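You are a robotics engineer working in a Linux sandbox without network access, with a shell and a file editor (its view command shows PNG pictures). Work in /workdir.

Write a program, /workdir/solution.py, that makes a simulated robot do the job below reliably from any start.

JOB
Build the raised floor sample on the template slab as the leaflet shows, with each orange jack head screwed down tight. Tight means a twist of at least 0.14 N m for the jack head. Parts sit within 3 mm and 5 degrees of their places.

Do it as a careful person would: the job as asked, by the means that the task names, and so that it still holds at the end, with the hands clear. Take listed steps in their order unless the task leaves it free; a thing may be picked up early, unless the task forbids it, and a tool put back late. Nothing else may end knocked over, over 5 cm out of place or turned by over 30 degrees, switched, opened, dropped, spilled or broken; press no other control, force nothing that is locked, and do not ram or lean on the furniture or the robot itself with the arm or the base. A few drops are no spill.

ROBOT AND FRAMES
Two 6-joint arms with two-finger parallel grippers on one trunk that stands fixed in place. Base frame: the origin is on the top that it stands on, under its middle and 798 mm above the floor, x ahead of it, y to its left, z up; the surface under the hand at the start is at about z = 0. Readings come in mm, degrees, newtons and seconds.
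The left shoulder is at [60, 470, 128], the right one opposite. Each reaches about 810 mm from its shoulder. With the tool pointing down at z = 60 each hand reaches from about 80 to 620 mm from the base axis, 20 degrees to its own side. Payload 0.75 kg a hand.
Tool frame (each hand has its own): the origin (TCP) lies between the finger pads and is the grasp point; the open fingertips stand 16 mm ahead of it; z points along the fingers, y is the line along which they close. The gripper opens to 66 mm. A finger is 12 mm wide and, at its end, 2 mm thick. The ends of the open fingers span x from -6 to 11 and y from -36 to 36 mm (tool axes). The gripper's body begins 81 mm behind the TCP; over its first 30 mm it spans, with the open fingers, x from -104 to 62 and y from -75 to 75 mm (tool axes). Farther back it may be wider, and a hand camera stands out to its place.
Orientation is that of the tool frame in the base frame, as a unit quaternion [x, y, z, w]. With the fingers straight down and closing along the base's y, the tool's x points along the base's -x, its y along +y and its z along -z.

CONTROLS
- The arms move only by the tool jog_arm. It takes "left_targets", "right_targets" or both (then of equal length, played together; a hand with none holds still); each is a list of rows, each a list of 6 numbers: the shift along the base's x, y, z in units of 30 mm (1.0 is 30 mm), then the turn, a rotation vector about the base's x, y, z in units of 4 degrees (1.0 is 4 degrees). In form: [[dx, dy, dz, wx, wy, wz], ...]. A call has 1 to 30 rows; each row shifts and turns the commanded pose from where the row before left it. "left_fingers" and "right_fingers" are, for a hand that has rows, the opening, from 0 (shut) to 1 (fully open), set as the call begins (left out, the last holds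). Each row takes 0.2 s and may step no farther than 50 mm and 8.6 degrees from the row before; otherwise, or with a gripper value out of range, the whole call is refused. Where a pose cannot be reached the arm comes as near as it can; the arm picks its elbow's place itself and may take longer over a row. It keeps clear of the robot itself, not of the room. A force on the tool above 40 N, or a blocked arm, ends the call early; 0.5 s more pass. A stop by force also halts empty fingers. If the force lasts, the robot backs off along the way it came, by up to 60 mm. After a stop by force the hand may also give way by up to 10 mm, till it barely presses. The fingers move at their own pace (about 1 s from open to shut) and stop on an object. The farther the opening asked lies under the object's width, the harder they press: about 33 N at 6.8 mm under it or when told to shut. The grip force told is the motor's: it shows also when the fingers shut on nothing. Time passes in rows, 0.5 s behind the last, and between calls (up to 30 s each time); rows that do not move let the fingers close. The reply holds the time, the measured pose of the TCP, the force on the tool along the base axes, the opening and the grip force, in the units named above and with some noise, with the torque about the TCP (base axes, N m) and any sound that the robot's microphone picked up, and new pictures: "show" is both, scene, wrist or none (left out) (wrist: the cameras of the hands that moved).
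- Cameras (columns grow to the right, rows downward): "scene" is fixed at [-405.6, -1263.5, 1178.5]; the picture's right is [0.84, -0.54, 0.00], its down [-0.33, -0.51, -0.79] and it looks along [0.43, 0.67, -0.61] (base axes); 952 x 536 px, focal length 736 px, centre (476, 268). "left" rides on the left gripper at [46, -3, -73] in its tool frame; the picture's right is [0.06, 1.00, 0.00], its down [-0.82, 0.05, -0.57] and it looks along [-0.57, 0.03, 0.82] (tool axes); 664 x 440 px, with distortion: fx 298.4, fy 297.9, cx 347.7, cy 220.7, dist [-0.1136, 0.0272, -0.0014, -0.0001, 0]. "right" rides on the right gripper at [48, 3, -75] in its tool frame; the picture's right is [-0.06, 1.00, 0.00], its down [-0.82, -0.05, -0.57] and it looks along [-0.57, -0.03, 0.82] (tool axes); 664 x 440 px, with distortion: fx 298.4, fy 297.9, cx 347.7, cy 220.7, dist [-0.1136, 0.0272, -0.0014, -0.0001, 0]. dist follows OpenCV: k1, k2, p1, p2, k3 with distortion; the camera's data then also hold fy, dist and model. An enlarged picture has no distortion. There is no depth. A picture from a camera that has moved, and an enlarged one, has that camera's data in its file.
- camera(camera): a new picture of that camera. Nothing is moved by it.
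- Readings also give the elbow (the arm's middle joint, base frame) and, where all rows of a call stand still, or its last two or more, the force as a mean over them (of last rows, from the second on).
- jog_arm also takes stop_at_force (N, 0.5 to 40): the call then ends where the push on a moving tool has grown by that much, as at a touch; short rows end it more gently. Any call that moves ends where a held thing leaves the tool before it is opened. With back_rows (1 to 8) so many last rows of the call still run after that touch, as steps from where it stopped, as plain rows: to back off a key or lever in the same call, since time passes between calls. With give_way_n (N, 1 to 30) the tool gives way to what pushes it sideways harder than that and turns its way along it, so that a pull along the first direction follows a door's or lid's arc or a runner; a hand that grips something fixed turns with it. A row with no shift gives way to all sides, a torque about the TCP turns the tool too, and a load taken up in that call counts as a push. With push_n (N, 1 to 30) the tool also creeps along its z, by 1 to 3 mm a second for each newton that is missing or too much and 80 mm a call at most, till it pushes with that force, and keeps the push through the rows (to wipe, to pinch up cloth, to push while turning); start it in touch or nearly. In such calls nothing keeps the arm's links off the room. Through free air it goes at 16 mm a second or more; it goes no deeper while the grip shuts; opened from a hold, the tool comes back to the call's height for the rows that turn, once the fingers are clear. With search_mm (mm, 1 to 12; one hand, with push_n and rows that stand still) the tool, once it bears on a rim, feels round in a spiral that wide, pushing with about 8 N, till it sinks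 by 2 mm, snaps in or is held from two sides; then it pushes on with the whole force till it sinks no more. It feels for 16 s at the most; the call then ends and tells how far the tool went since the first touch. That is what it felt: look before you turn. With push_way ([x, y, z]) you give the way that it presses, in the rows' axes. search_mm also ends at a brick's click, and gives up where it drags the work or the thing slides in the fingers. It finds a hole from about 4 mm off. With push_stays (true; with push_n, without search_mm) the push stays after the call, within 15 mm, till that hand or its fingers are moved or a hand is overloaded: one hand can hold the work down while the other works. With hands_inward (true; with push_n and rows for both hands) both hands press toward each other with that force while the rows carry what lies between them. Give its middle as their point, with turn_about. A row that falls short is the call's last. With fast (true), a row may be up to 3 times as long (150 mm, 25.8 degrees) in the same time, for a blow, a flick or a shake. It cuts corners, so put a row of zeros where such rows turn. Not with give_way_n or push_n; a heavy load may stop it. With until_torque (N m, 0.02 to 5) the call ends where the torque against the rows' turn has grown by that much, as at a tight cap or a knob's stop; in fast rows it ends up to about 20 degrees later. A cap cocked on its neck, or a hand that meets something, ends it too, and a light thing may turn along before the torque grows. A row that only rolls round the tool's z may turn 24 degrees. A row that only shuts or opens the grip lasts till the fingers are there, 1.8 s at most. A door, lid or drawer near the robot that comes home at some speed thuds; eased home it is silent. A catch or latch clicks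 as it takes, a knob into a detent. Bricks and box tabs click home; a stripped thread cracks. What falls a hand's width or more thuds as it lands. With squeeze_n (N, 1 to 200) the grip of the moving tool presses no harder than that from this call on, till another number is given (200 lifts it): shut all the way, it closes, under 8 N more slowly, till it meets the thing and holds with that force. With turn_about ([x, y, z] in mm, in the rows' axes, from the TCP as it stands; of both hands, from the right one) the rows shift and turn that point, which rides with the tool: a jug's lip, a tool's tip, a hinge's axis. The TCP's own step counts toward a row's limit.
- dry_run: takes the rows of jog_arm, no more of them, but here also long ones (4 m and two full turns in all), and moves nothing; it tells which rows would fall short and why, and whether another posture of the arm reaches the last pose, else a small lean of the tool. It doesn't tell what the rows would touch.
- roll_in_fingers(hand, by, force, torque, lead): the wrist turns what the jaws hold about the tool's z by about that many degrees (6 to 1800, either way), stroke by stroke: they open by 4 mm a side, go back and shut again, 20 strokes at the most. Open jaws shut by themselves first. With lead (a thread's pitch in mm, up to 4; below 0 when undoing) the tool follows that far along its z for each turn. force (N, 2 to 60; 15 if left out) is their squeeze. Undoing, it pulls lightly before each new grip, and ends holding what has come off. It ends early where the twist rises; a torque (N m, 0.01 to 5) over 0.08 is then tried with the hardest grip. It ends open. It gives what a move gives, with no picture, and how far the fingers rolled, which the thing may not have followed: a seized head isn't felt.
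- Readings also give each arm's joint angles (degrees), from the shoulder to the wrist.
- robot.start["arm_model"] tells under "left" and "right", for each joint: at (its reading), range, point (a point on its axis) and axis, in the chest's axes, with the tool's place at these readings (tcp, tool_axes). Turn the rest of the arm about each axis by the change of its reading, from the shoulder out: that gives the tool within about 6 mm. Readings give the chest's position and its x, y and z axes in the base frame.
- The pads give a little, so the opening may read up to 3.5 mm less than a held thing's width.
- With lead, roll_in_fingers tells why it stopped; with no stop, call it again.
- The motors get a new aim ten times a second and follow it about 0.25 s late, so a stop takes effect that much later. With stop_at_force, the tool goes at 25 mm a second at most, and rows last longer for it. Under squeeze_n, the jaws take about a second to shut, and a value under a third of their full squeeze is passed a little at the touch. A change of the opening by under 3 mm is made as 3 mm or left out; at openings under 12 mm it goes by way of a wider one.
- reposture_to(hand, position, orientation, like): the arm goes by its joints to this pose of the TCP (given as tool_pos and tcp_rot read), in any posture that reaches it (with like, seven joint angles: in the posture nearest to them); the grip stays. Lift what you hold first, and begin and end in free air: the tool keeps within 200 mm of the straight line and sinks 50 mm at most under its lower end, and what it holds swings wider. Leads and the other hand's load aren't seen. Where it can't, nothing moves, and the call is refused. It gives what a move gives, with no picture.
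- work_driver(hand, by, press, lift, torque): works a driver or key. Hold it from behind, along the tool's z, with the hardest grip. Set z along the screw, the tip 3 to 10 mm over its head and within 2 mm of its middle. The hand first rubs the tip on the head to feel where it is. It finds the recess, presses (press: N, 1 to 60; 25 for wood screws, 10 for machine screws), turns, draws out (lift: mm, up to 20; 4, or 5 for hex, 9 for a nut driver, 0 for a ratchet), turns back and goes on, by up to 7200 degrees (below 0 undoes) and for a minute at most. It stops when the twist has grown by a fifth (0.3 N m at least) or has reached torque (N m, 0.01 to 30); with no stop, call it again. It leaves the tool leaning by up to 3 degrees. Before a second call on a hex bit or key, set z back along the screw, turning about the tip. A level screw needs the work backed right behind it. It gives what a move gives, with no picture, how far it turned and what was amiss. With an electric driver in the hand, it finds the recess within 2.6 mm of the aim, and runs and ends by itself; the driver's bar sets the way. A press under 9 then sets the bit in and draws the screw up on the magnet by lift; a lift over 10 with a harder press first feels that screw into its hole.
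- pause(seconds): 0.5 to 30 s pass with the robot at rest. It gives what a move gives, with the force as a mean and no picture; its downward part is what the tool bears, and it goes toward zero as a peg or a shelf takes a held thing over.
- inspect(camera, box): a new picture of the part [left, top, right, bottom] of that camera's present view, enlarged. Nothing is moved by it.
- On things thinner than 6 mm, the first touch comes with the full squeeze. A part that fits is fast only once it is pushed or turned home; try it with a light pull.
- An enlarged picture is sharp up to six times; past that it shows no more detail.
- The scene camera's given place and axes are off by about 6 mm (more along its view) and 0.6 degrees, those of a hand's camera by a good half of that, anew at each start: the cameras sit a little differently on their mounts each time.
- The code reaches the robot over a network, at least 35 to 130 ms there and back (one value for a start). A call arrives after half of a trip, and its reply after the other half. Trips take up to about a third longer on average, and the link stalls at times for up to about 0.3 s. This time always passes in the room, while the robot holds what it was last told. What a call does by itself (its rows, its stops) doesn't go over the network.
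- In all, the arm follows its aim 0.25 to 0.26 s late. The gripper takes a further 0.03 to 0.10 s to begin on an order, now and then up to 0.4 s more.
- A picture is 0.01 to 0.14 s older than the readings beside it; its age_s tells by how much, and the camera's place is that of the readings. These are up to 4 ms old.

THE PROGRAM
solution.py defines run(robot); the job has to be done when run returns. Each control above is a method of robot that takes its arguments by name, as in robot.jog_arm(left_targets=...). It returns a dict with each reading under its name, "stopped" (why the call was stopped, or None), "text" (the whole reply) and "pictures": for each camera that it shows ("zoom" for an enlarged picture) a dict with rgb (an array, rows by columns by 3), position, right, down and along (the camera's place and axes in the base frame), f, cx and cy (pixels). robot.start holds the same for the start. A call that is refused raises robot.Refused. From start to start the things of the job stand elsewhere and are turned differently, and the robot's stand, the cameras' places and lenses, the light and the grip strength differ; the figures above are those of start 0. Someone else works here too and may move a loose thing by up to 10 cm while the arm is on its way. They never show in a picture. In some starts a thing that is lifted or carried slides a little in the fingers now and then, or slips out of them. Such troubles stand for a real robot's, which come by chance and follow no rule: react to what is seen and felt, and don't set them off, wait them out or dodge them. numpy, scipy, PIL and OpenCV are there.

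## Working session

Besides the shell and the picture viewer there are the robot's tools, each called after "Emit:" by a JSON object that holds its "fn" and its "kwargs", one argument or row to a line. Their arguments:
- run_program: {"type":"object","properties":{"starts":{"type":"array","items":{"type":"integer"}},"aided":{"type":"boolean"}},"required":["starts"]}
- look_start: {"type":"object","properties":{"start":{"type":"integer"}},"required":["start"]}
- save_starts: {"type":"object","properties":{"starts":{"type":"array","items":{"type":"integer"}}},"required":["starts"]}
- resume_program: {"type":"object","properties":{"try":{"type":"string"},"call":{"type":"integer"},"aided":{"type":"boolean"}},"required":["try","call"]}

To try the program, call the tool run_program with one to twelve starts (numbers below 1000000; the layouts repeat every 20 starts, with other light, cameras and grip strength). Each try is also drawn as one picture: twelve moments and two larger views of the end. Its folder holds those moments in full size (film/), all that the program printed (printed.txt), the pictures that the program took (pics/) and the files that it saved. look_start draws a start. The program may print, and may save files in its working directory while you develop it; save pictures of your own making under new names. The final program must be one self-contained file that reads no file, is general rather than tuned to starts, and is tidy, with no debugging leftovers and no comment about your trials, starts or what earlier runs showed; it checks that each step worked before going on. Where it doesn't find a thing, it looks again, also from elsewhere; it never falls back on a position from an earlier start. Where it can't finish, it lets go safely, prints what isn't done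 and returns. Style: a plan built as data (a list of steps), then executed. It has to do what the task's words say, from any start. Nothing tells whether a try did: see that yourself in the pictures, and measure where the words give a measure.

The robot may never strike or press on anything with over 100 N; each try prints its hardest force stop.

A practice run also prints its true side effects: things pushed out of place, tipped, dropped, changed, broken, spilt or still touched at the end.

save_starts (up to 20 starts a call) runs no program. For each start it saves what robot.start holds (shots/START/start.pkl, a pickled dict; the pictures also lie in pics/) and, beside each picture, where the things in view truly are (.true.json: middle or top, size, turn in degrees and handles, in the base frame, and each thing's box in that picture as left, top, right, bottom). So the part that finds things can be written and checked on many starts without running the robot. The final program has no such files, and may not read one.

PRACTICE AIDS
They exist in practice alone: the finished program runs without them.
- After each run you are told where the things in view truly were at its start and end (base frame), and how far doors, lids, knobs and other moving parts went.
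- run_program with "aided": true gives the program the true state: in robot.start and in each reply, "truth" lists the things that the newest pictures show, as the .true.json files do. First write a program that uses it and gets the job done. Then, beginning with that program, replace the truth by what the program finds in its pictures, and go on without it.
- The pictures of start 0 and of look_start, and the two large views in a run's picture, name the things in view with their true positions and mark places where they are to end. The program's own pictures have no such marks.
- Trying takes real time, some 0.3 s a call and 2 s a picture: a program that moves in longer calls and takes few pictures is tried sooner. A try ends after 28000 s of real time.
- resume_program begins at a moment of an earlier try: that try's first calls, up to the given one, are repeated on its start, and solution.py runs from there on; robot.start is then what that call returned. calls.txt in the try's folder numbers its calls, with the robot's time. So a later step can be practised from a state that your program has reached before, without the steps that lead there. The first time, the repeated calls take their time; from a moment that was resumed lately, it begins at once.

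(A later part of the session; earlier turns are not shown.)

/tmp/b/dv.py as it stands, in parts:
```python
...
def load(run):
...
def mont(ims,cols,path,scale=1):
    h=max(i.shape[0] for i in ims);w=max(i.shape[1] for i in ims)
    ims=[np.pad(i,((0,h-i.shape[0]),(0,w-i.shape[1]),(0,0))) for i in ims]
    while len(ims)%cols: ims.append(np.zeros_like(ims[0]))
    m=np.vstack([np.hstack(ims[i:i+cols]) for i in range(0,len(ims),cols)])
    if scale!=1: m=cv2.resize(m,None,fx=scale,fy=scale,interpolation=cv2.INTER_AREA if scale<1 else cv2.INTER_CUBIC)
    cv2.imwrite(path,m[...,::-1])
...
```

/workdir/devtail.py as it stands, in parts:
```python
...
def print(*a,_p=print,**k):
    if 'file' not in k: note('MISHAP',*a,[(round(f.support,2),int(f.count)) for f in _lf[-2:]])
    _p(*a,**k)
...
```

View /workdir/v_a.png

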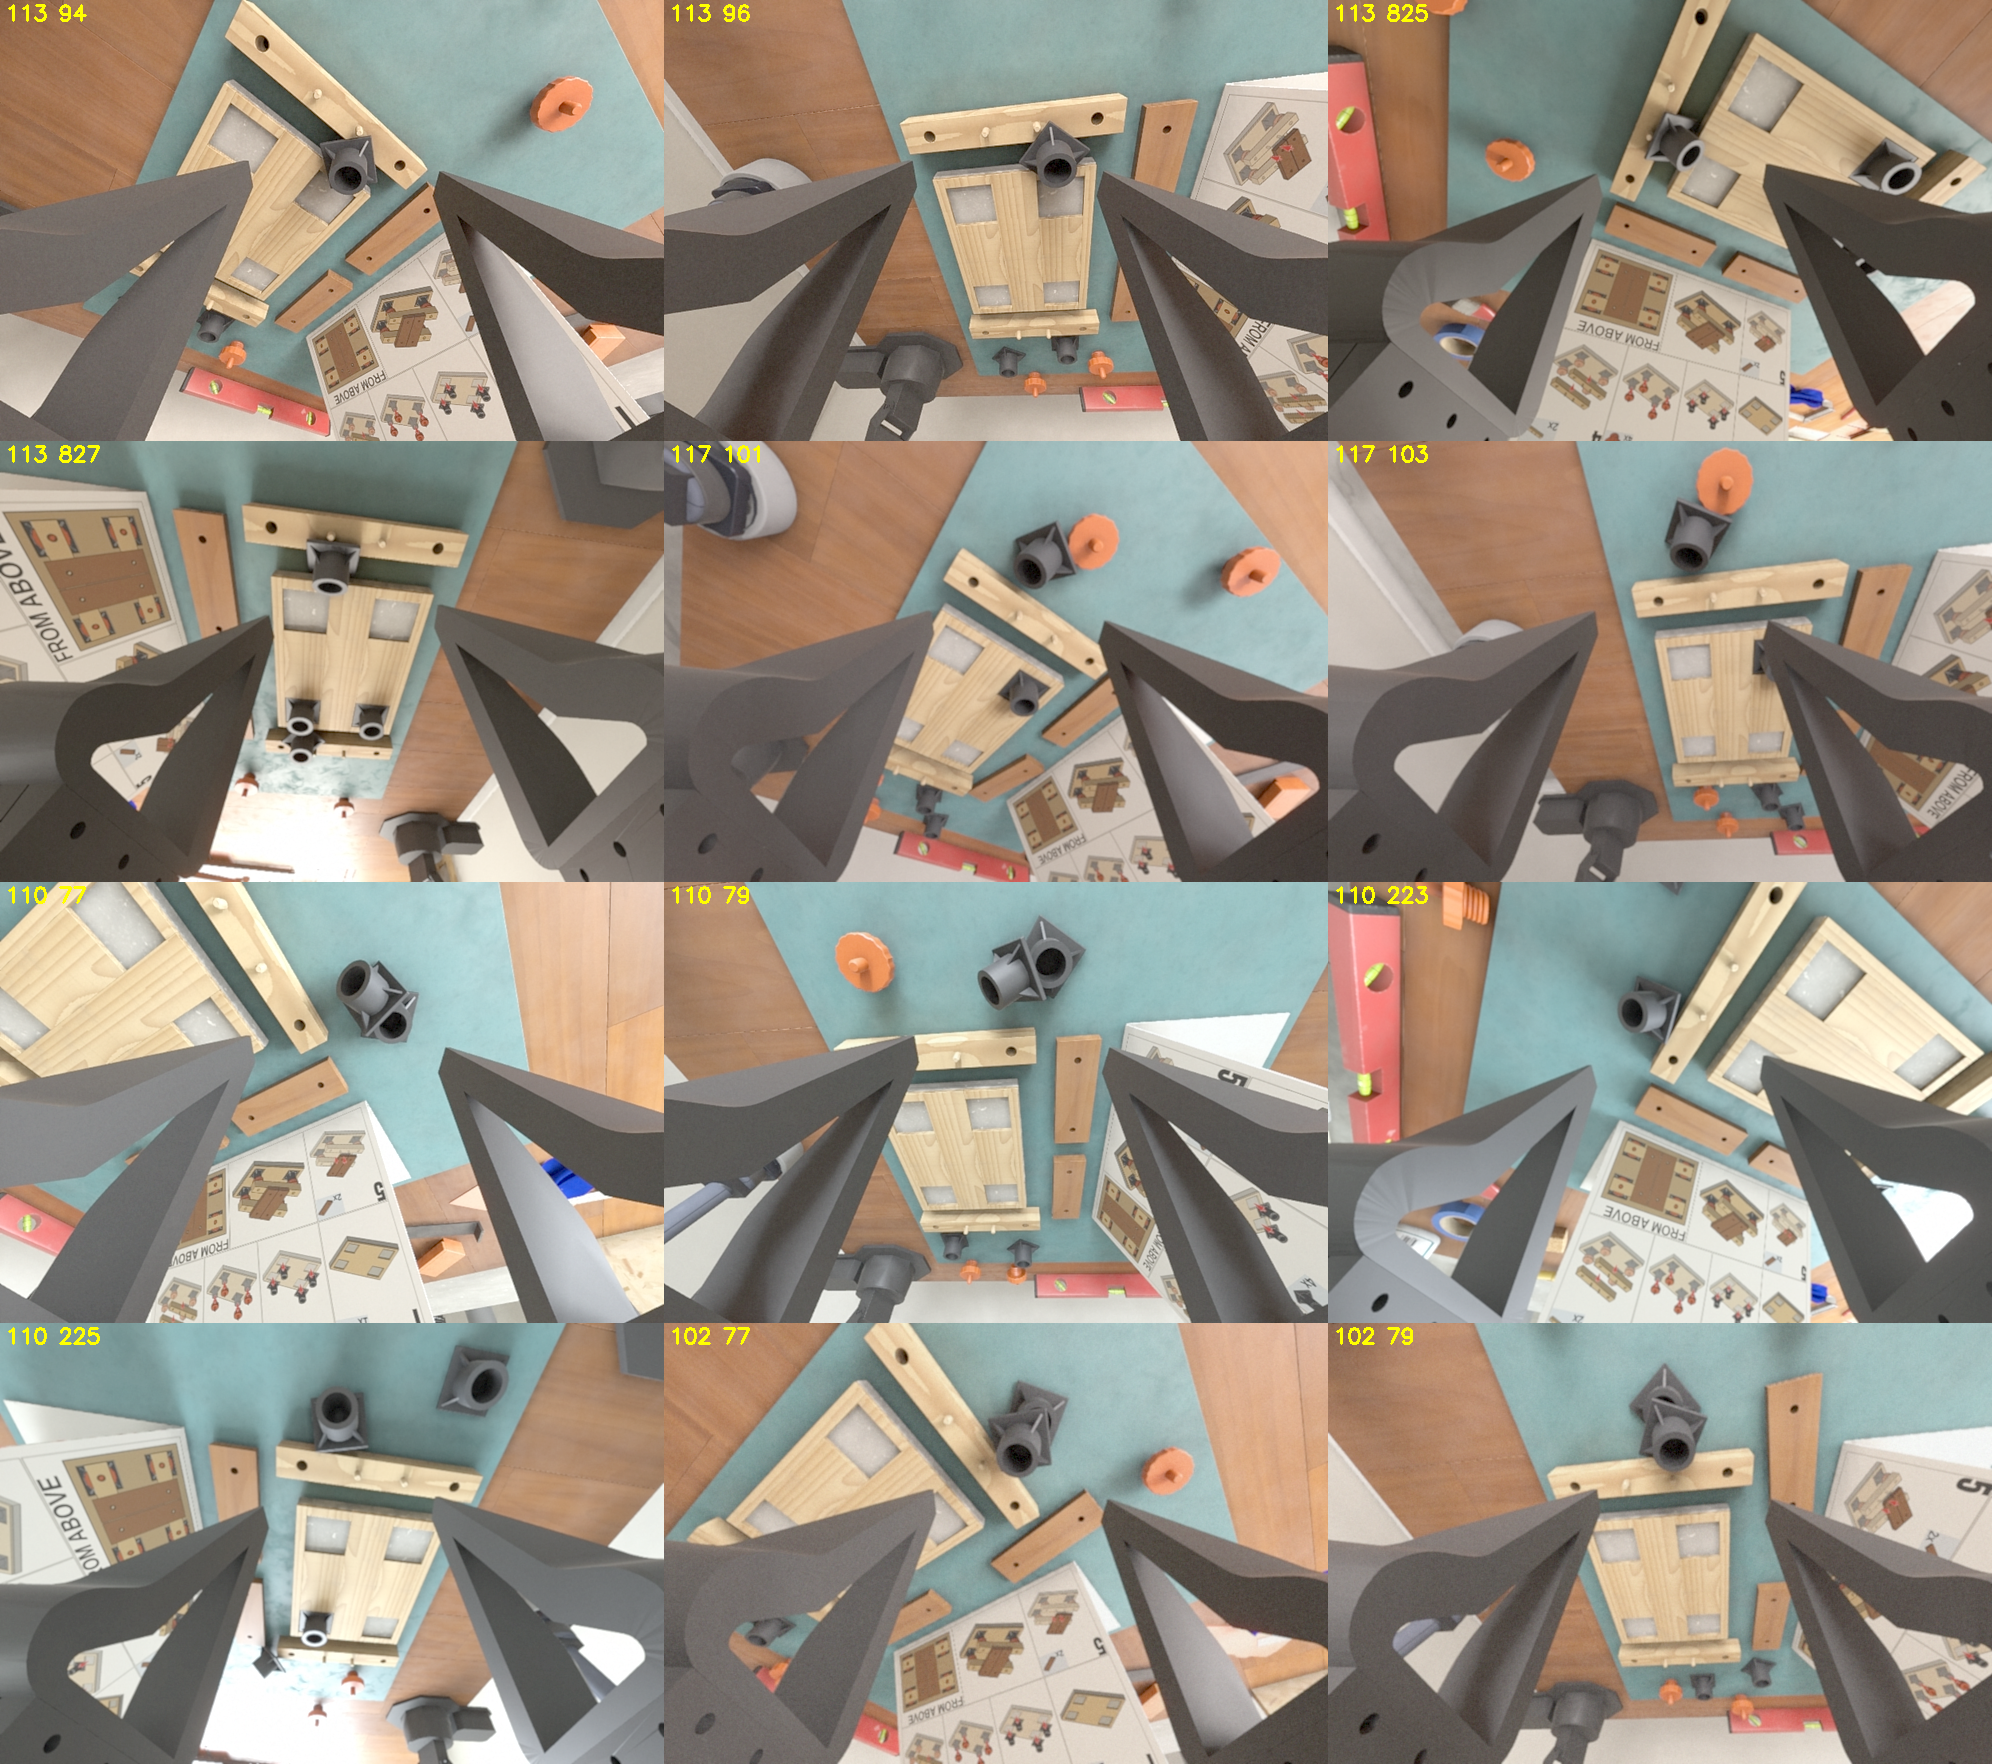

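```bash
cd /workdir && ls runs/019_start113 runs/019_start113/film | head -40; for s in 112 114 118 103 111; do echo == $s; grep "FORCED\|MISHAP\|STEP" runs/019_start$s/notes.txt | cut -c1-110 | tail -22; done
```

```text
runs/019_start113:
calls.txt
film
film.png
log.pkl
notes.txt
pics
printed.txt
snaps.pkl
solution.py

runs/019_start113/film:
00_0s.png
01_47s.png
02_118s.png
03_174s.png
04_275s.png
05_385s.png
06_591s.png
07_812s.png
08_1000s.png
09_1169s.png
10_1445s.png
11_1656s.png
== 112
[306 t497 w1066] STEP 7 set jack head at (-60, -95)
[334 t530 w1129] STEP 8 screw jack head at (-60, -95)
[403 t671 w1398] STEP 9 set jack head at (60, 95)
[428 t701 w1450] STEP 10 screw jack head at (60, 95)
[575 t930 w1864] STEP 11 set jack head at (-60, 95)
[588 t948 w1895] FORCED DROP 0.75 [-59.2 159.5  79.7   1.2 -59.8]
[590 t951 w1899] MISHAP forced drop [(0.78, 70), (0.79, 69)]
[624 t987 w1970] STEP 12 screw jack head at (-60, 95)
[693 t1127 w2241] STEP 13 set batten at (60, 0)
[704 t1144 w2274] FORCED DROP 0.39 [  -1.6 -177.2  103.2    1.2   16.3]
[706 t1147 w2278] MISHAP forced drop [(0.62, 113), (0.85, 101)]
[744 t1205 w2391] STEP 14 set batten at (-60, 0)
[781 t1248 w2465] STEP 15 set floorboard at (0, 28.5)
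[791 t1263 w2488] FORCED DROP 0.68 [ 12.2  64.9 128.7  12.  -37.2]
[793 t1267 w2492] MISHAP forced drop [(0.77, 98), (0.66, 94)]
[808 t1302 w2557] FORCED DROP 0.96 [-75.9   3.8 125.    1.   -0.7]
[810 t1304 w2562] MISHAP forced drop [(0.6, 56), (0.75, 70)]
[816 t1322 w2612] MISHAP a floorboard isn't where it was [(0.29, 37), (0.26, 33)]
[865 t1570 w3126] MISHAP a floorboard isn't where it was [(0.32, 32), (0.18, 15)]
[941 t1813 w3568] STEP 16 set floorboard at (0, -28.5)
[941 t1813 w3568] MISHAP no floorboard is found [(0.59, 96), (0.57, 89)]
[994 t2017 w3907] MISHAP  is not a: return _jog(a,steps,opening,**k)
== 114
[73 t167 w480] MISHAP forced drop [(0.79, 113), (0.79, 113)]
[126 t226 w617] STEP 2 set jack foot at (-60, 95)
[158 t260 w675] STEP 3 set jack foot at (60, -95)
[207 t314 w777] STEP 4 set jack foot at (-60, -95)
[235 t345 w837] STEP 5 set jack head at (60, -95)
[262 t375 w899] STEP 6 screw jack head at (60, -95)
[334 t518 w1173] STEP 7 set jack head at (-60, -95)
[384 t578 w1295] STEP 8 screw jack head at (-60, -95)
[453 t717 w1546] STEP 9 set jack head at (60, 95)
[479 t748 w1610] STEP 10 screw jack head at (60, 95)
[548 t886 w1867] STEP 11 set jack head at (-60, 95)
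[578 t918 w1932] STEP 12 screw jack head at (-60, 95)
[652 t1061 w2220] STEP 13 set batten at (60, 0)
[697 t1110 w2318] STEP 14 set batten at (-60, 0)
[708 t1128 w2350] FORCED DROP 0.41 [  4.  178.1 140.4   5.  -14.8]
[710 t1131 w2354] MISHAP forced drop [(0.55, 89), (0.63, 66)]
[724 t1170 w2423] FORCED DROP 0.62 [  5.3 144.8 135.4   6.3 -41.4]
[726 t1173 w2427] MISHAP forced drop [(0.62, 85), (0.7, 76)]
[732 t1187 w2490] MISHAP a batten isn't where it was [(0.19, 13), (0.22, 21)]
[775 t1504 w3154] MISHAP no batten is found [(0.28, 36), (0.18, 6)]
[818 t1804 w3689] MISHAP no batten is found [(0.31, 40), (0.37, 39)]
[839 t1936 w3920] MISHAP oose(kind, place)
== 118
[331 t489 w1092] FORCED DROP 0.36 [ -58.6 -326.4   73.4    0.6  -27.5]
[333 t492 w1097] MISHAP forced drop [(0.77, 70), (0.77, 69)]
[394 t572 w1250] FORCED DROP 0.8 [ -60.2 -128.7   75.7    0.3   30.2]
[396 t574 w1255] MISHAP forced drop [(0.77, 65), (0.78, 60)]
[450 t637 w1376] MISHAP the jack head doesn't sit in its place [(0.76, 77), (0.76, 77)]
[500 t685 w1471] STEP 8 screw jack head at (-60, -95)
[569 t821 w1730] STEP 9 set jack head at (60, 95)
[598 t853 w1790] STEP 10 screw jack head at (60, 95)
[670 t988 w2050] STEP 11 set jack head at (-60, 95)
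[722 t1049 w2167] STEP 12 screw jack head at (-60, 95)
[793 t1186 w2421] STEP 13 set batten at (60, 0)
[804 t1203 w2446] FORCED DROP 0.64 [  -0.8 -137.3  108.6    3.5   49.3]
[806 t1206 w2449] MISHAP forced drop [(0.86, 111), (0.84, 92)]
[812 t1227 w2517] MISHAP no hand can take the batten [(0.03, 3), (0.78, 72)]
[815 t1245 w2553] MISHAP no hand can take the batten [(0.03, 3), (0.03, 3)]
[818 t1262 w2591] MISHAP no hand can take the batten [(0.05, 6), (0.04, 3)]
[821 t1277 w2623] MISHAP no hand can take the batten [(0.04, 3), (0.03, 3)]
[824 t1294 w2657] MISHAP no hand can take the batten [(0.03, 3), (0.03, 3)]
[827 t1310 w2699] MISHAP no hand can take the batten [(0.04, 3), (0.03, 3)]
[830 t1329 w2741] MISHAP no hand can take the batten [(0.04, 4), (0.03, 3)]
[833 t1346 w2787] MISHAP no hand can take the batten [(0.03, 3), (0.03, 3)]
[834 t1363 w2804] MISHAP Not done: set batten at (60, 0); set batten at (-60, 0); set floorboard at (0, 28.5);
== 103
[185 t273 w705] STEP 5 set jack head at (60, -95)
[214 t305 w763] STEP 6 screw jack head at (60, -95)
[289 t443 w1030] STEP 7 set jack head at (-60, -95)
[320 t484 w1103] FORCED DROP 0.66 [ -62.7 -207.8   76.2    0.2   19.3]
[322 t486 w1109] MISHAP forced drop [(0.76, 67), (0.78, 60)]
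[328 t493 w1124] MISHAP a jack head isn't where it was [(0.14, 5), (0.16, 6)]
[381 t576 w1291] FORCED DROP 0.71 [-35.5  65.1  82.6  27.3  39.6]
[383 t578 w1296] MISHAP forced drop [(0.82, 65), (0.82, 65)]
[475 t708 w1548] STEP 8 screw jack head at (-60, -95)
[547 t849 w1804] STEP 9 set jack head at (60, 95)
[575 t879 w1862] STEP 10 screw jack head at (60, 95)
[649 t1020 w2134] STEP 11 set jack head at (-60, 95)
[649 t1020 w2134] MISHAP no jack head is found [(0.78, 69), (0.77, 69)]
[692 t1085 w2262] MISHAP no jack head is found [(0.16, 2), (0.22, 6)]
[735 t1149 w2373] MISHAP no jack head is found [(0.13, 8), (0.22, 6)]
[778 t1214 w2480] MISHAP no jack head is found [(0.23, 6), (0.22, 4)]
[821 t1279 w2584] MISHAP no jack head is found [(0.22, 6), (0.22, 9)]
[864 t1345 w2689] MISHAP no jack head is found [(0.19, 5), (0.2, 3)]
[907 t1410 w2809] MISHAP no jack head is found [(0.19, 5), (0.2, 3)]
[950 t1476 w2938] MISHAP no jack head is found [(0.21, 13), (0.19, 5)]
[993 t1541 w3042] MISHAP no jack head is found [(0.16, 5), (0.2, 3)]
[994 t1542 w3044] MISHAP Not done: set jack head at (-60, 95); screw jack head at (-60, 95); set batten at (60
== 111
[183 t275 w691] STEP 5 set jack head at (60, -95)
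[211 t307 w746] STEP 6 screw jack head at (60, -95)
[284 t446 w1015] STEP 7 set jack head at (-60, -95)
[293 t459 w1038] FORCED DROP 0.78 [ -55.4 -162.9   79.4    1.3   72.8]
[295 t462 w1041] MISHAP forced drop [(0.77, 65), (0.77, 65)]
[308 t482 w1076] FORCED DROP 0.7 [ -58.2 -119.2   78.6    2.4  -11. ]
[310 t485 w1080] MISHAP forced drop [(0.6, 37), (0.74, 54)]
[324 t506 w1122] MISHAP the right arm stopped: stopped in row 5 (right hand): the held thing left the tool; th
[398 t593 w1301] MISHAP the jack head doesn't go into its seat [(0.83, 21)]
[462 t656 w1418] MISHAP the jack head doesn't sit in its place [(0.61, 50), (0.35, 31)]
[474 t670 w1442] MISHAP the jack head has shifted in the fingers [(0.35, 30), (0.33, 41)]
[517 t712 w1527] STEP 8 screw jack head at (-60, -95)
[703 t885 w1944] MISHAP the jack head isn't down tight [(0.67, 64), (0.67, 64)]
[772 t956 w2109] MISHAP the fingers missed the jack head [(0.68, 65), (0.68, 66)]
[776 t963 w2124] MISHAP the jack head isn't seen in its place [(0.17, 17), (0.17, 17)]
[779 t968 w2133] MISHAP the jack head isn't seen in its place [(0.17, 17), (0.19, 19)]
[782 t974 w2143] MISHAP the jack head isn't seen in its place [(0.23, 20), (0.2, 19)]
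[785 t980 w2154] MISHAP the jack head isn't seen in its place [(0.23, 21), (0.21, 20)]
[788 t988 w2168] MISHAP the jack head isn't seen in its place [(0.22, 20), (0.17, 16)]
[791 t996 w2181] MISHAP the jack head isn't seen in its place [(0.19, 18), (0.15, 14)]
[795 t1005 w2196] MISHAP the jack head isn't seen in its place [(0.19, 17), (0.19, 18)]
[796 t1007 w2200] MISHAP Not done: screw jack head at (-60, -95); set jack head at (60, 95); screw jack head a
```

```bash
cd /workdir && python3 - <<'EOF'
import dv,cv2,numpy as np
ims=[]
for run,calls in (('112',[814,816]),('114',[730,732]),('118',[810,812]),('103',[326,328]),('111',[519,703,705,776])):
    L,P=dv.load('runs/019_start'+run)
    for c in calls:
        p=min(P,key=lambda p:abs(p['n']-c))
        im=(255*(p['rgb']/255.)**.7).astype(np.uint8);cv2.putText(im,run+' '+str(p['n']),(5,20),0,.7,(255,255,0),2);ims.append(im)
print(len(ims));dv.mont(ims[:12],3,'v_a.png',1)
EOF
awk '/STEP 7 /,/t956/' runs/019_start111/notes.txt | grep -v "refit\|locate\|search" | tail -42 | cut -c1-220
```

```text
12
[413 t608 w1328]   way 0.58 right [ 287.3 -330.4    7.3    0.1   -1. ] lean 0.13 0.0 yaw 29 89 grip [ 0.  0. 27.] leeway 29.29 53.46
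[419 t615 w1339]   down [-0.1 -0.3  0.3 -0.2 -0.  -0. ] F 1.3
[421 t618 w1344]   took 51.3 24.2
[423 t622 w1352]   held True [ 1.4  0.4  2.3  0.8 -5.7  0.1] w 51.3
[435 t632 w1371]   lower 5.6 1.2,-0.4,34.8,0.4:-0 2.7,0.2,29.8,0.0:1 0.8,0.8,25.0,-0.0:1 0.2,-0.6,19.2,-0.0:0 0.5,-0.0,16.7,-0.0:1 -0.4,-0.7,14.7,0.0:1 0.2,0.2,13.3,0.0:1 0.2,0.0,11.3,0.1:2 -1.0,0.3,9.3,-0.0:2 -0.4,0.5,7
[438 t636 w1380]   held True [ 2.4 -0.9 -1.3 -2.1 -5.   0. ] w 51.3
[458 t653 w1411]   lower 0.35 -0.5,0.3,12.2,0.1:0 -0.1,0.6,11.9,0.1:0 0.2,1.2,10.6,0.2:2 0.3,0.4,9.5,0.2:0 0.5,-0.8,8.7,0.1:-1 0.2,-1.1,7.7,-0.5:0 0.8,-1.4,6.2,-0.3:-0 0.7,-1.4,6.0,-0.1:-0 -0.2,-0.8,5.2,0.1:0 -0.0,-0.3,4
[462 t656 w1418]   measured True jack head [ -61.4 -102.2   17.1    1.6   90.2]
[462 t656 w1418] MISHAP the jack head doesn't sit in its place [(0.61, 50), (0.35, 31)]
[463 t658 w1420]   way 0.67 right [ 289.2 -142.1   52.1    1.6   89. ] lean 1.57 0.0 yaw 89 89 grip [ 0.  0. 27.] leeway 53.29 53.4
[470 t665 w1433]   down [-0.2  0.4 -0.8  0.2 -0.1 -0.4] F 0.7
[472 t668 w1439]   took 51.0 23.5
[474 t670 w1442]   held False [ 0. -0. -0.  0. -0.  0.] w 51.0
[474 t670 w1442] MISHAP the jack head has shifted in the fingers [(0.35, 30), (0.33, 41)]
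[474 t670 w1442]   set_down
[474 t670 w1443]   setting_down 2.5 (array([ 286.9, -330.2,    8. ,    0. ,   43.8]), 0.12011930719117458)
[484 t680 w1461]   lower 7.7 1.8,-0.7,39.2,0.5:1 2.1,-0.3,31.7,0.0:1 0.5,-0.7,24.2,0.0:2 -0.3,1.8,19.6,0.1:2 -0.9,1.0,17.0,0.0:2 -0.0,1.3,13.9,0.2:1 -0.7,-0.0,12.0,-0.0:1 0.1,-1.0,9.8,-0.2:1 -0.2,-1.7,7.7,-0.2:5
[487 t684 w1467]   way 1.0 right [ 286.6 -332.1    9.7    0.5   43.6] lean 0.51 0.0 yaw 44 -1 grip [ 0.  0. 27.] leeway 29.55 53.4
[493 t689 w1477]   down [ 1.3 -0.  -0.6  0.  -0.1  0.3] F 1.5
[495 t692 w1483]   took 51.0 23.7
[497 t695 w1491]   held True [  5.2  -1.6  -2.8  -3.1 -11.8   0.2] w 51.0
[513 t709 w1520]   lower -5.29 1.2,0.5,20.4,0.1:0 0.1,0.3,17.2,0.1:0 0.6,-0.2,16.6,0.2:2 -0.8,-0.1,14.9,0.2:2 -0.9,-0.6,12.2,-0.5:0 -0.4,-0.3,10.4,0.0:1 -0.2,-0.2,9.4,0.3:1 -0.2,0.3,7.0,0.2:2 -0.1,0.1,4.5,-0.1:0 -0.5,0.2
[517 t712 w1527]   measured True jack head [-59.7 -95.7  16.6   1.   -0. ]
[517 t712 w1527] STEP 8 screw jack head at (-60, -95)
[517 t712 w1527]   winding right [ 291.1 -135.7   78.6  180.    25.3] 300
[517 t712 w1527]   reaching right [ 291.1 -135.7   78.6  180.  -120. ]
[519 t715 w1533]   measured True jack head [-58.4 -95.5  15.6   0.8  -0. ]
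[525 t724 w1546]   down [-0.9  0.2  0.6  0.1  0.2  0. ] F 1.5
[578 t770 w1670]   stroke 149.03 False w 49.3 z76.1 -151:0.19,19,75.9 -148:0.13,19,75.8 -146:0.19,22,75.8 -143:0.24,21,75.8 -139:0.15,17,75.9 -136:0.18,18,75.5 -133:0.11,19,75.4 -130:0.18,21,75.7 -127:0.21,18,75.6 -125:0
[586 t781 w1685]   down [-0.5  0.1 -0.6  0.1 -0.1  0.2] F 1.5
[639 t826 w1799]   stroke 148.76 False w 49.0 z73.0 -151:0.15,17,72.6 -148:0.13,17,72.6 -145:0.18,18,72.5 -142:0.17,17,72.5 -139:0.15,17,72.4 -136:0.13,16,72.4 -133:0.16,17,72.4 -130:0.16,17,72.4 -127:0.13,18,72.3 -124:0
[646 t836 w1813]   down [-1.3  1.2 -0.4  0.5  0.3  0.2] F 1.3
[699 t881 w1936]   stroke 148.52 False w 49.0 z72.9 -151:0.12,17,72.7 -148:0.16,17,72.8 -145:0.11,16,72.7 -143:0.15,18,72.6 -140:0.14,17,72.7 -136:0.15,17,72.6 -134:0.14,18,72.6 -130:0.16,16,72.7 -127:0.17,17,72.7 -124:0
[703 t885 w1944]   measured True jack head [-63.  -94.6  15.7   0.3  -0. ]
[703 t885 w1944] MISHAP the jack head isn't down tight [(0.67, 64), (0.67, 64)]
[704 t887 w1946]   winding right [ 287.4 -135.8   77.7  180.    25.8] 300
[704 t887 w1946]   reaching right [ 287.4 -135.8   77.7  180.  -150. ]
[706 t889 w1951]   measured True jack head [-63.3 -94.9  16.8   1.   -0. ]
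[711 t898 w1964]   down [ 0.2 -1.1 -0.8 -0.1  0.  -0. ] F 1.5
[764 t943 w2088]   stroke 148.97 False w 49.3 z74.8 -152:0.14,17,74.6 -149:0.15,18,74.5 -146:0.13,16,74.5 -143:0.15,18,74.5 -139:0.14,18,74.5 -137:0.15,17,74.4 -134:0.14,18,74.4 -130:0.15,18,74.4 -128:0.16,17,74.3 -125:0
[771 t954 w2105]   down [-2.4  1.7 -1.2  0.3  0.3  0.6] F 2.2
[772 t956 w2109] MISHAP the fingers missed the jack head [(0.68, 65), (0.68, 66)]
```

View /workdir/v_a.png

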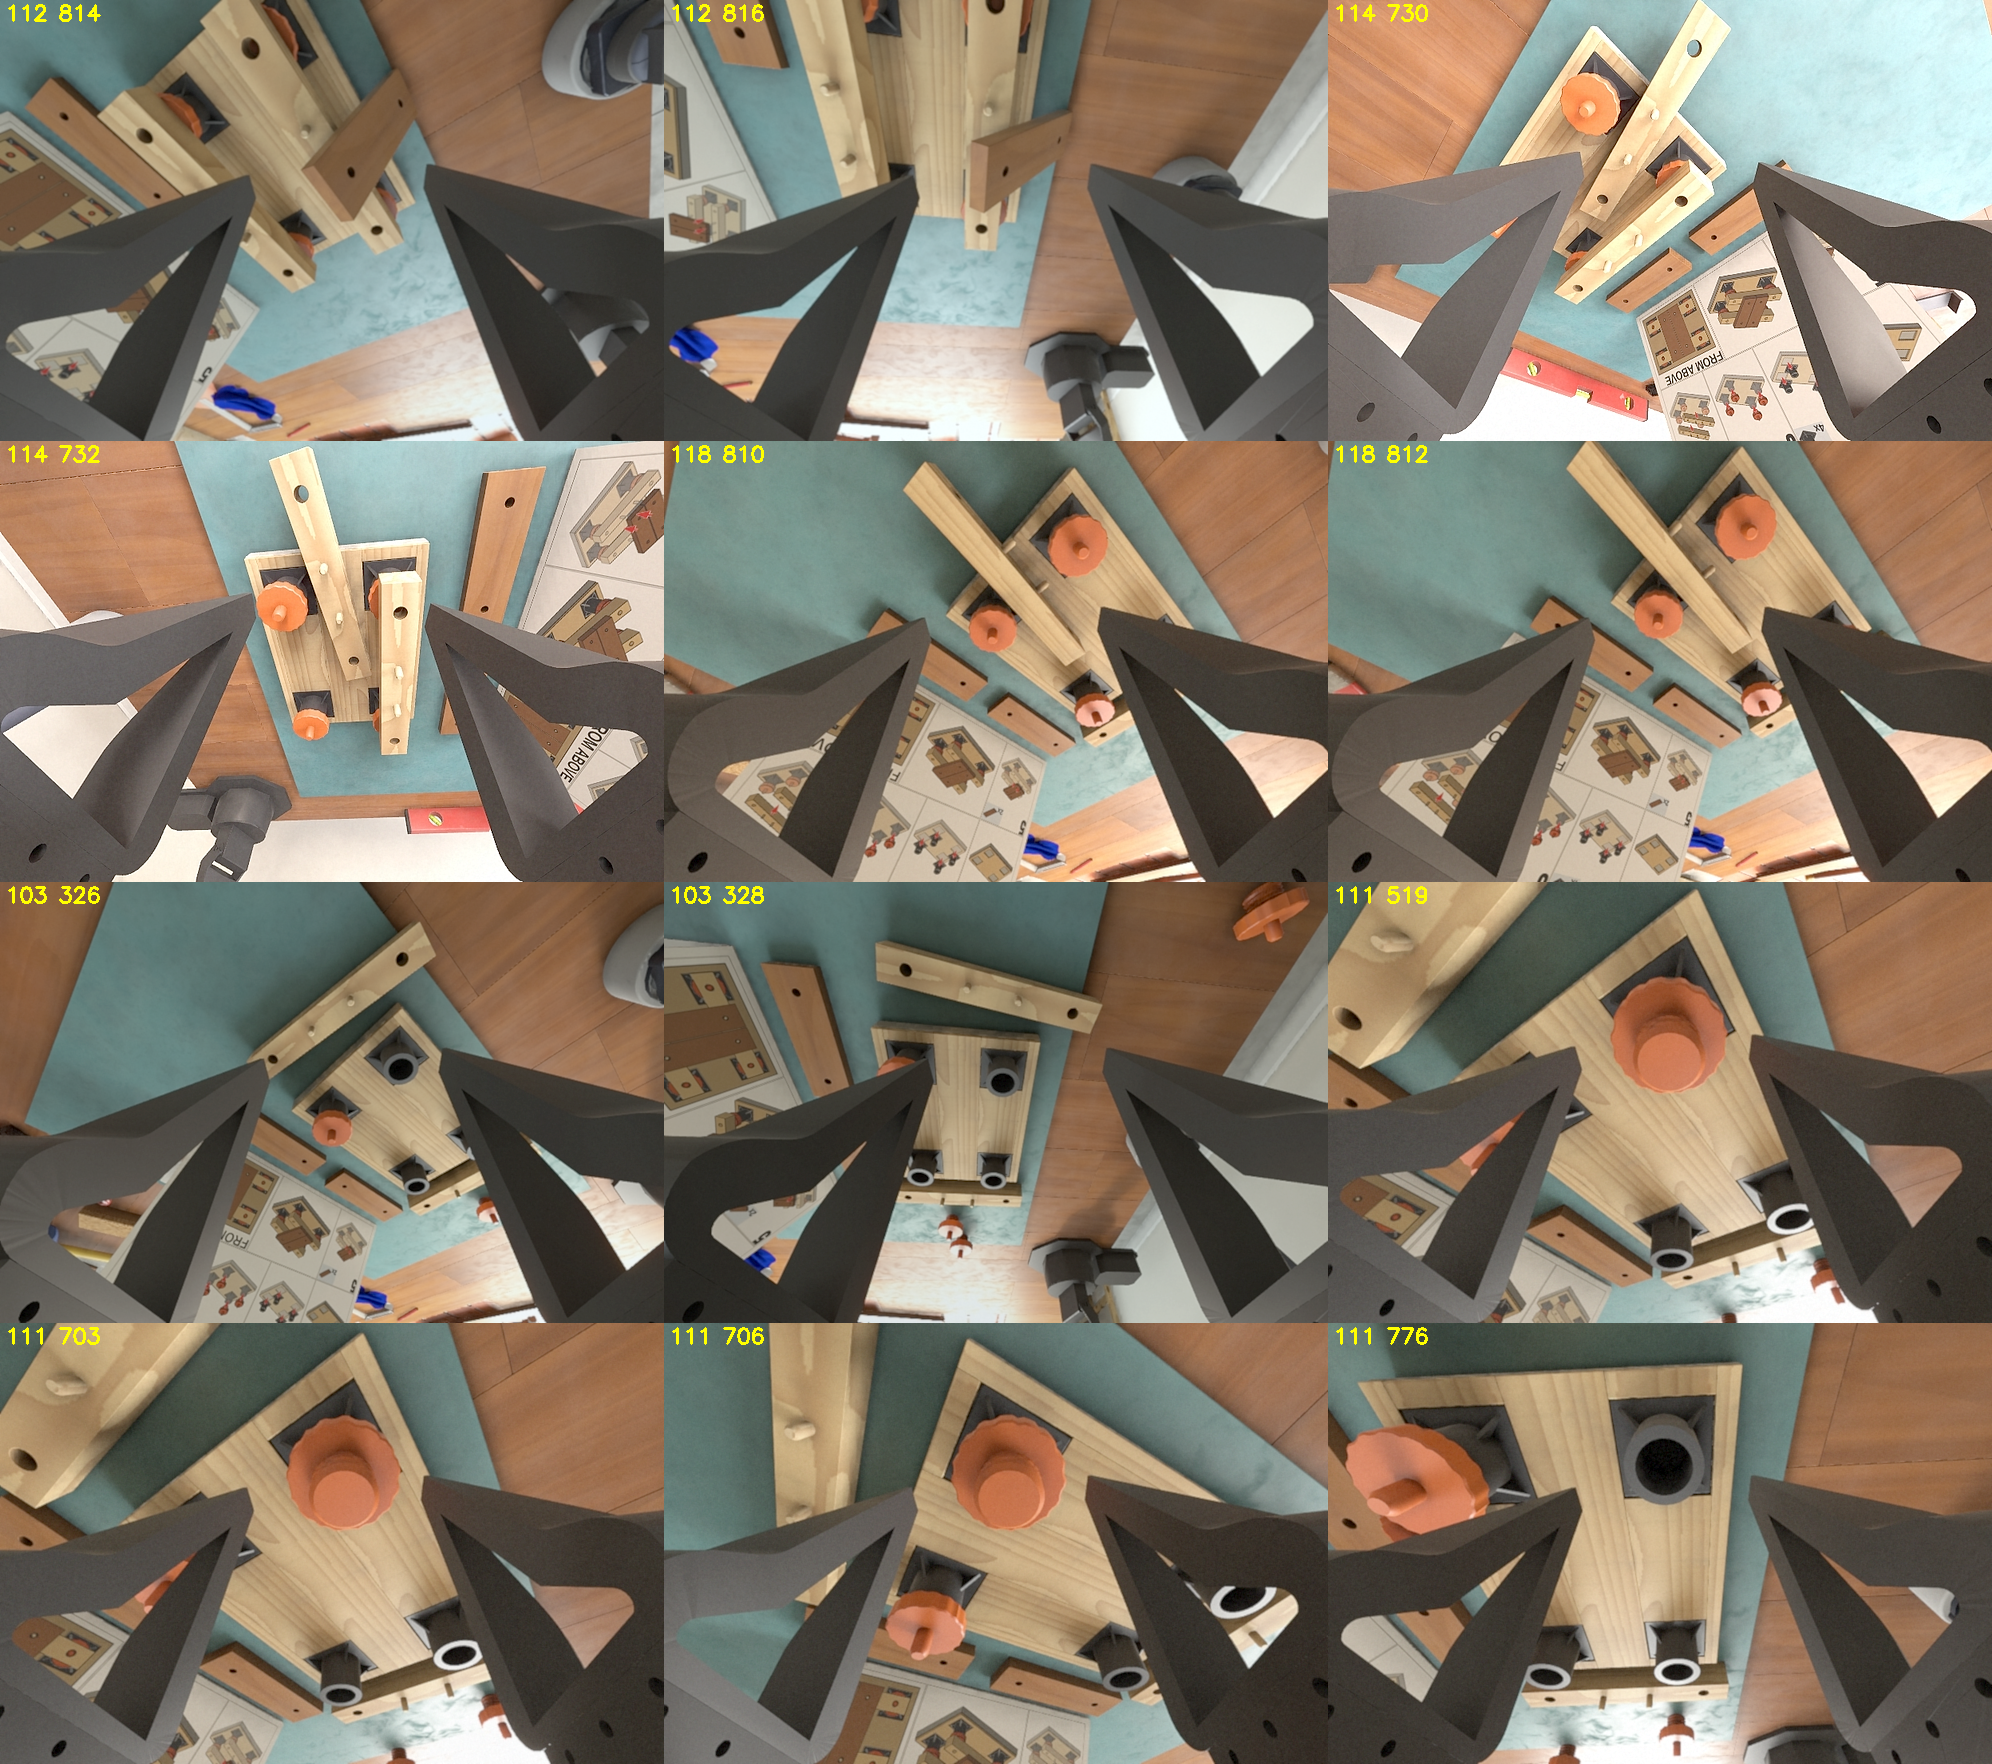

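```bash
cd /workdir && awk '/STEP 7 /,/t612/' runs/019_start111/notes.txt | grep -v "refit\|locate" | head -40 | cut -c1-200; for r in runs/017_start70 runs/018_start73 runs/018_start76; do echo == $r; grep "MISHAP\|refind" $r/notes.txt | cut -c1-120 | head -14; done
```

```text
[284 t446 w1015] STEP 7 set jack head at (-60, -95)
[284 t446 w1015]   way 0.54 right [ 327.7 -462.1   12.3    1.1    0. ] lean 1.12 0.0 yaw 120 59 grip [ 0.  0. 27.] leeway 30.88 53.52
[286 t449 w1021]    search jack head 0.78(0.77) [ 328. -462.   38.] t0 | 0.78(0.77) [ 328. -462.   38.] t0
[290 t453 w1026]   down [-0.7  0.5 -0.8 -0.3  0.3  0.2] F 2.1
[292 t457 w1032]   took 51.3 23.3
[293 t459 w1038] FORCED DROP 0.78 [ -55.4 -162.9   79.4    1.3   72.8]
[295 t462 w1041] MISHAP forced drop [(0.77, 65), (0.77, 65)]
[297 t464 w1045]   refind
[299 t466 w1049]    search jack head 0.59(0.72) [ 295. -200.   51.] t1
[299 t466 w1050]   way 1.24 right [ 294.6 -200.2   24.8    1.1   65.1] lean 1.12 0.0 yaw -85 29 grip [ 0.  0. 27.] leeway 39.31 53.52
[301 t472 w1059]    search jack head 0.51(0.74) [ 295. -198.   47.] t4
[305 t476 w1064]   down [ 0.8 -0.   0.2  0.   0.2  0. ] F 2.2
[307 t479 w1071]   took 51.0 24.1
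[308 t482 w1076] FORCED DROP 0.7 [ -58.2 -119.2   78.6    2.4  -11. ]
[310 t485 w1080] MISHAP forced drop [(0.6, 37), (0.74, 54)]
[312 t487 w1083]   refind
[314 t490 w1089]    search jack head 0.47(0.58) [ 299. -199.   47.] t91 | 0.53(0.70) [ 296. -198.   65.] t86 | 0.48(0.68) [ 294. -199.   80.] t87
[314 t490 w1089]   way 0.42 right [ 297.8 -171.7   63.7   86.6   -3.5] lean 0.0 0.0 yaw 30 89 grip [ 0.  0. 27.] leeway 47.21 53.52
[314 t490 w1089]   righting 16.88 right lean 45.0 41.55
[316 t496 w1100]    search jack head 0.51(0.64) [ 299. -199.   49.] t82 | 0.50(0.64) [ 299. -199.   50.] t80 | 0.50(0.65) [ 299. -200.   50.] t83
[316 t496 w1100]   way 0.43 right [ 298.3 -173.3   47.    83.5    0.9] lean 0.0 0.0 yaw 60 89 grip [ 0.  0. 27.] leeway 47.24 53.52
[316 t496 w1100]   righting 15.72 right lean 40.0 43.45
[318 t498 w1106]    search jack head 0.51(0.70) [ 298. -199.   50.] t81 | 0.48(0.62) [ 298. -199.   49.] t82 | 0.48(0.64) [ 299. -199.   50.] t82
[322 t503 w1113]   down [-0.6  0.4 -0.4  0.2  0.2  0.2] F 1.4
[324 t506 w1122]    ! jog_arm stopped in row 5 (right hand): the held thing left the tool; the commanded pose is now the measured one {'stopped in row 5 (right hand)': 'the held thing left the tool; t
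[324 t506 w1122] MISHAP the right arm stopped: stopped in row 5 (right hand): the held thing left the tool; the commanded pose is now the measured one [(0.32, 44), (0.64, 84)]
[326 t510 w1127]   refind
[328 t515 w1137]    search jack head 0.51(0.68) [ 296. -204.   34.] t0
[328 t515 w1137]   way 1.64 right [ 295.7 -204.3    8.     0.3    0.9] lean 0.25 0.0 yaw -89 89 grip [ 0.  0. 27.] leeway 36.1 53.52
[330 t520 w1146]    search jack head 
[330 t520 w1146]   refind
[332 t525 w1158]    search jack head 0.49(0.70) [ 295. -205.   35.] t0
[332 t525 w1159]   way 7.25 right [ 295.6 -204.9    8.6    0.7    0.9] lean 21.92 22.5 yaw -89 59 grip [ 0.  0. 27.] leeway 24.72 28.36
[334 t530 w1168]    search jack head 0.50(0.72) [ 295. -205.   33.] t1
[338 t535 w1176]   down [ 0.5  0.2 -0.6  0.1 -0.2 -0.1] F 1.4
[340 t538 w1185]   took 50.3 23.4
[342 t543 w1199]   held True [ 0.6 -1.2  1.4 -2.5 -3.1 -0. ] w 50.3
[353 t553 w1217]   lower 5.28 0.7,2.2,33.1,0.2:-1 0.8,2.8,26.6,0.1:0 -0.1,-0.8,15.0,-0.0:0 1.0,-0.8,11.7,0.2:-0 1.0,-0.8,11.7,0.0:-0 0.7,-1.2,8.1,-0.2:-1 0.7,-1.0,7.8,-0.1:-0 0.7,-0.1,6.8,-0.2:-0 -0.6
[356 t556 w1227]   held True [-0.1 -0.3  0.3 -0.4  0.3 -0. ] w 50.0
[371 t569 w1252]   lower 5.27 0.4,0.7,20.2,0.1:-1 0.1,-0.2,16.7,-0.0:-1 -0.1,-0.8,15.3,0.0:-1 -0.1,-0.5,14.1,0.2:0 0.4,-0.8,14.0,0.1:-1 0.7,-0.2,13.7,0.1:0 0.9,0.7,13.1,0.0:0 0.6,1.1,12.6,-0.4:1 0.2,0
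== runs/017_start70
[719 t1134 w1767] MISHAP the left arm stopped: stopped in row 5 (left hand): the held thing left the tool; the commanded
[721 t1137 w1770]   refind
== runs/018_start73
[658 t1045 w2061] MISHAP the right arm stopped: stopped in row 13 (right hand): the held thing left the tool; the comman
[660 t1048 w2064]   refind
[664 t1053 w2078] MISHAP a floorboard isn't where it was [(0.06, 3), (0.11, 5)]
[774 t1201 w2313] MISHAP the floorboard doesn't go into its seat [(0.64, 76)]
[810 t1248 w2367] MISHAP the left arm stopped: out of reach [(0.11, 5), (0.06, 2)]
[811 t1249 w2368] MISHAP the left arm stopped: out of reach [(0.11, 5), (0.06, 2)]
[812 t1250 w2368] MISHAP the left arm stopped: out of reach [(0.11, 5), (0.06, 2)]
[813 t1251 w2369] MISHAP the left arm stopped: out of reach [(0.11, 5), (0.06, 2)]
[814 t1252 w2371] MISHAP the left arm stopped: out of reach [(0.11, 5), (0.06, 2)]
[815 t1253 w2371] MISHAP the left arm stopped: out of reach [(0.11, 5), (0.06, 2)]
[816 t1253 w2372] MISHAP the left arm stopped: out of reach [(0.11, 5), (0.06, 2)]
[817 t1254 w2373] MISHAP the left arm stopped: out of reach [(0.11, 5), (0.06, 2)]
[818 t1255 w2374] MISHAP the left arm stopped: out of reach [(0.11, 5), (0.06, 2)]
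[818 t1255 w2374] MISHAP Not done: set floorboard at (0, 28.5); set floorboard at (0, -28.5); check floorboard at (0, 28
== runs/018_start76
[100 t194 w501] MISHAP the left arm stopped: stopped in row 8 (left hand): the held thing left the tool; the commanded p
[102 t196 w504]   refind
[629 t1043 w2037] MISHAP the right arm stopped: stopped in row 4 (right hand): the held thing left the tool; the command
[631 t1046 w2043]   refind
[643 t1062 w2071] MISHAP the right arm stopped: stopped in row 7 (right hand): the held thing left the tool; the command
[645 t1065 w2074]   refind
[731 t1166 w2239] MISHAP the floorboard has shifted in the fingers [(0.46, 56), (0.46, 56)]
```

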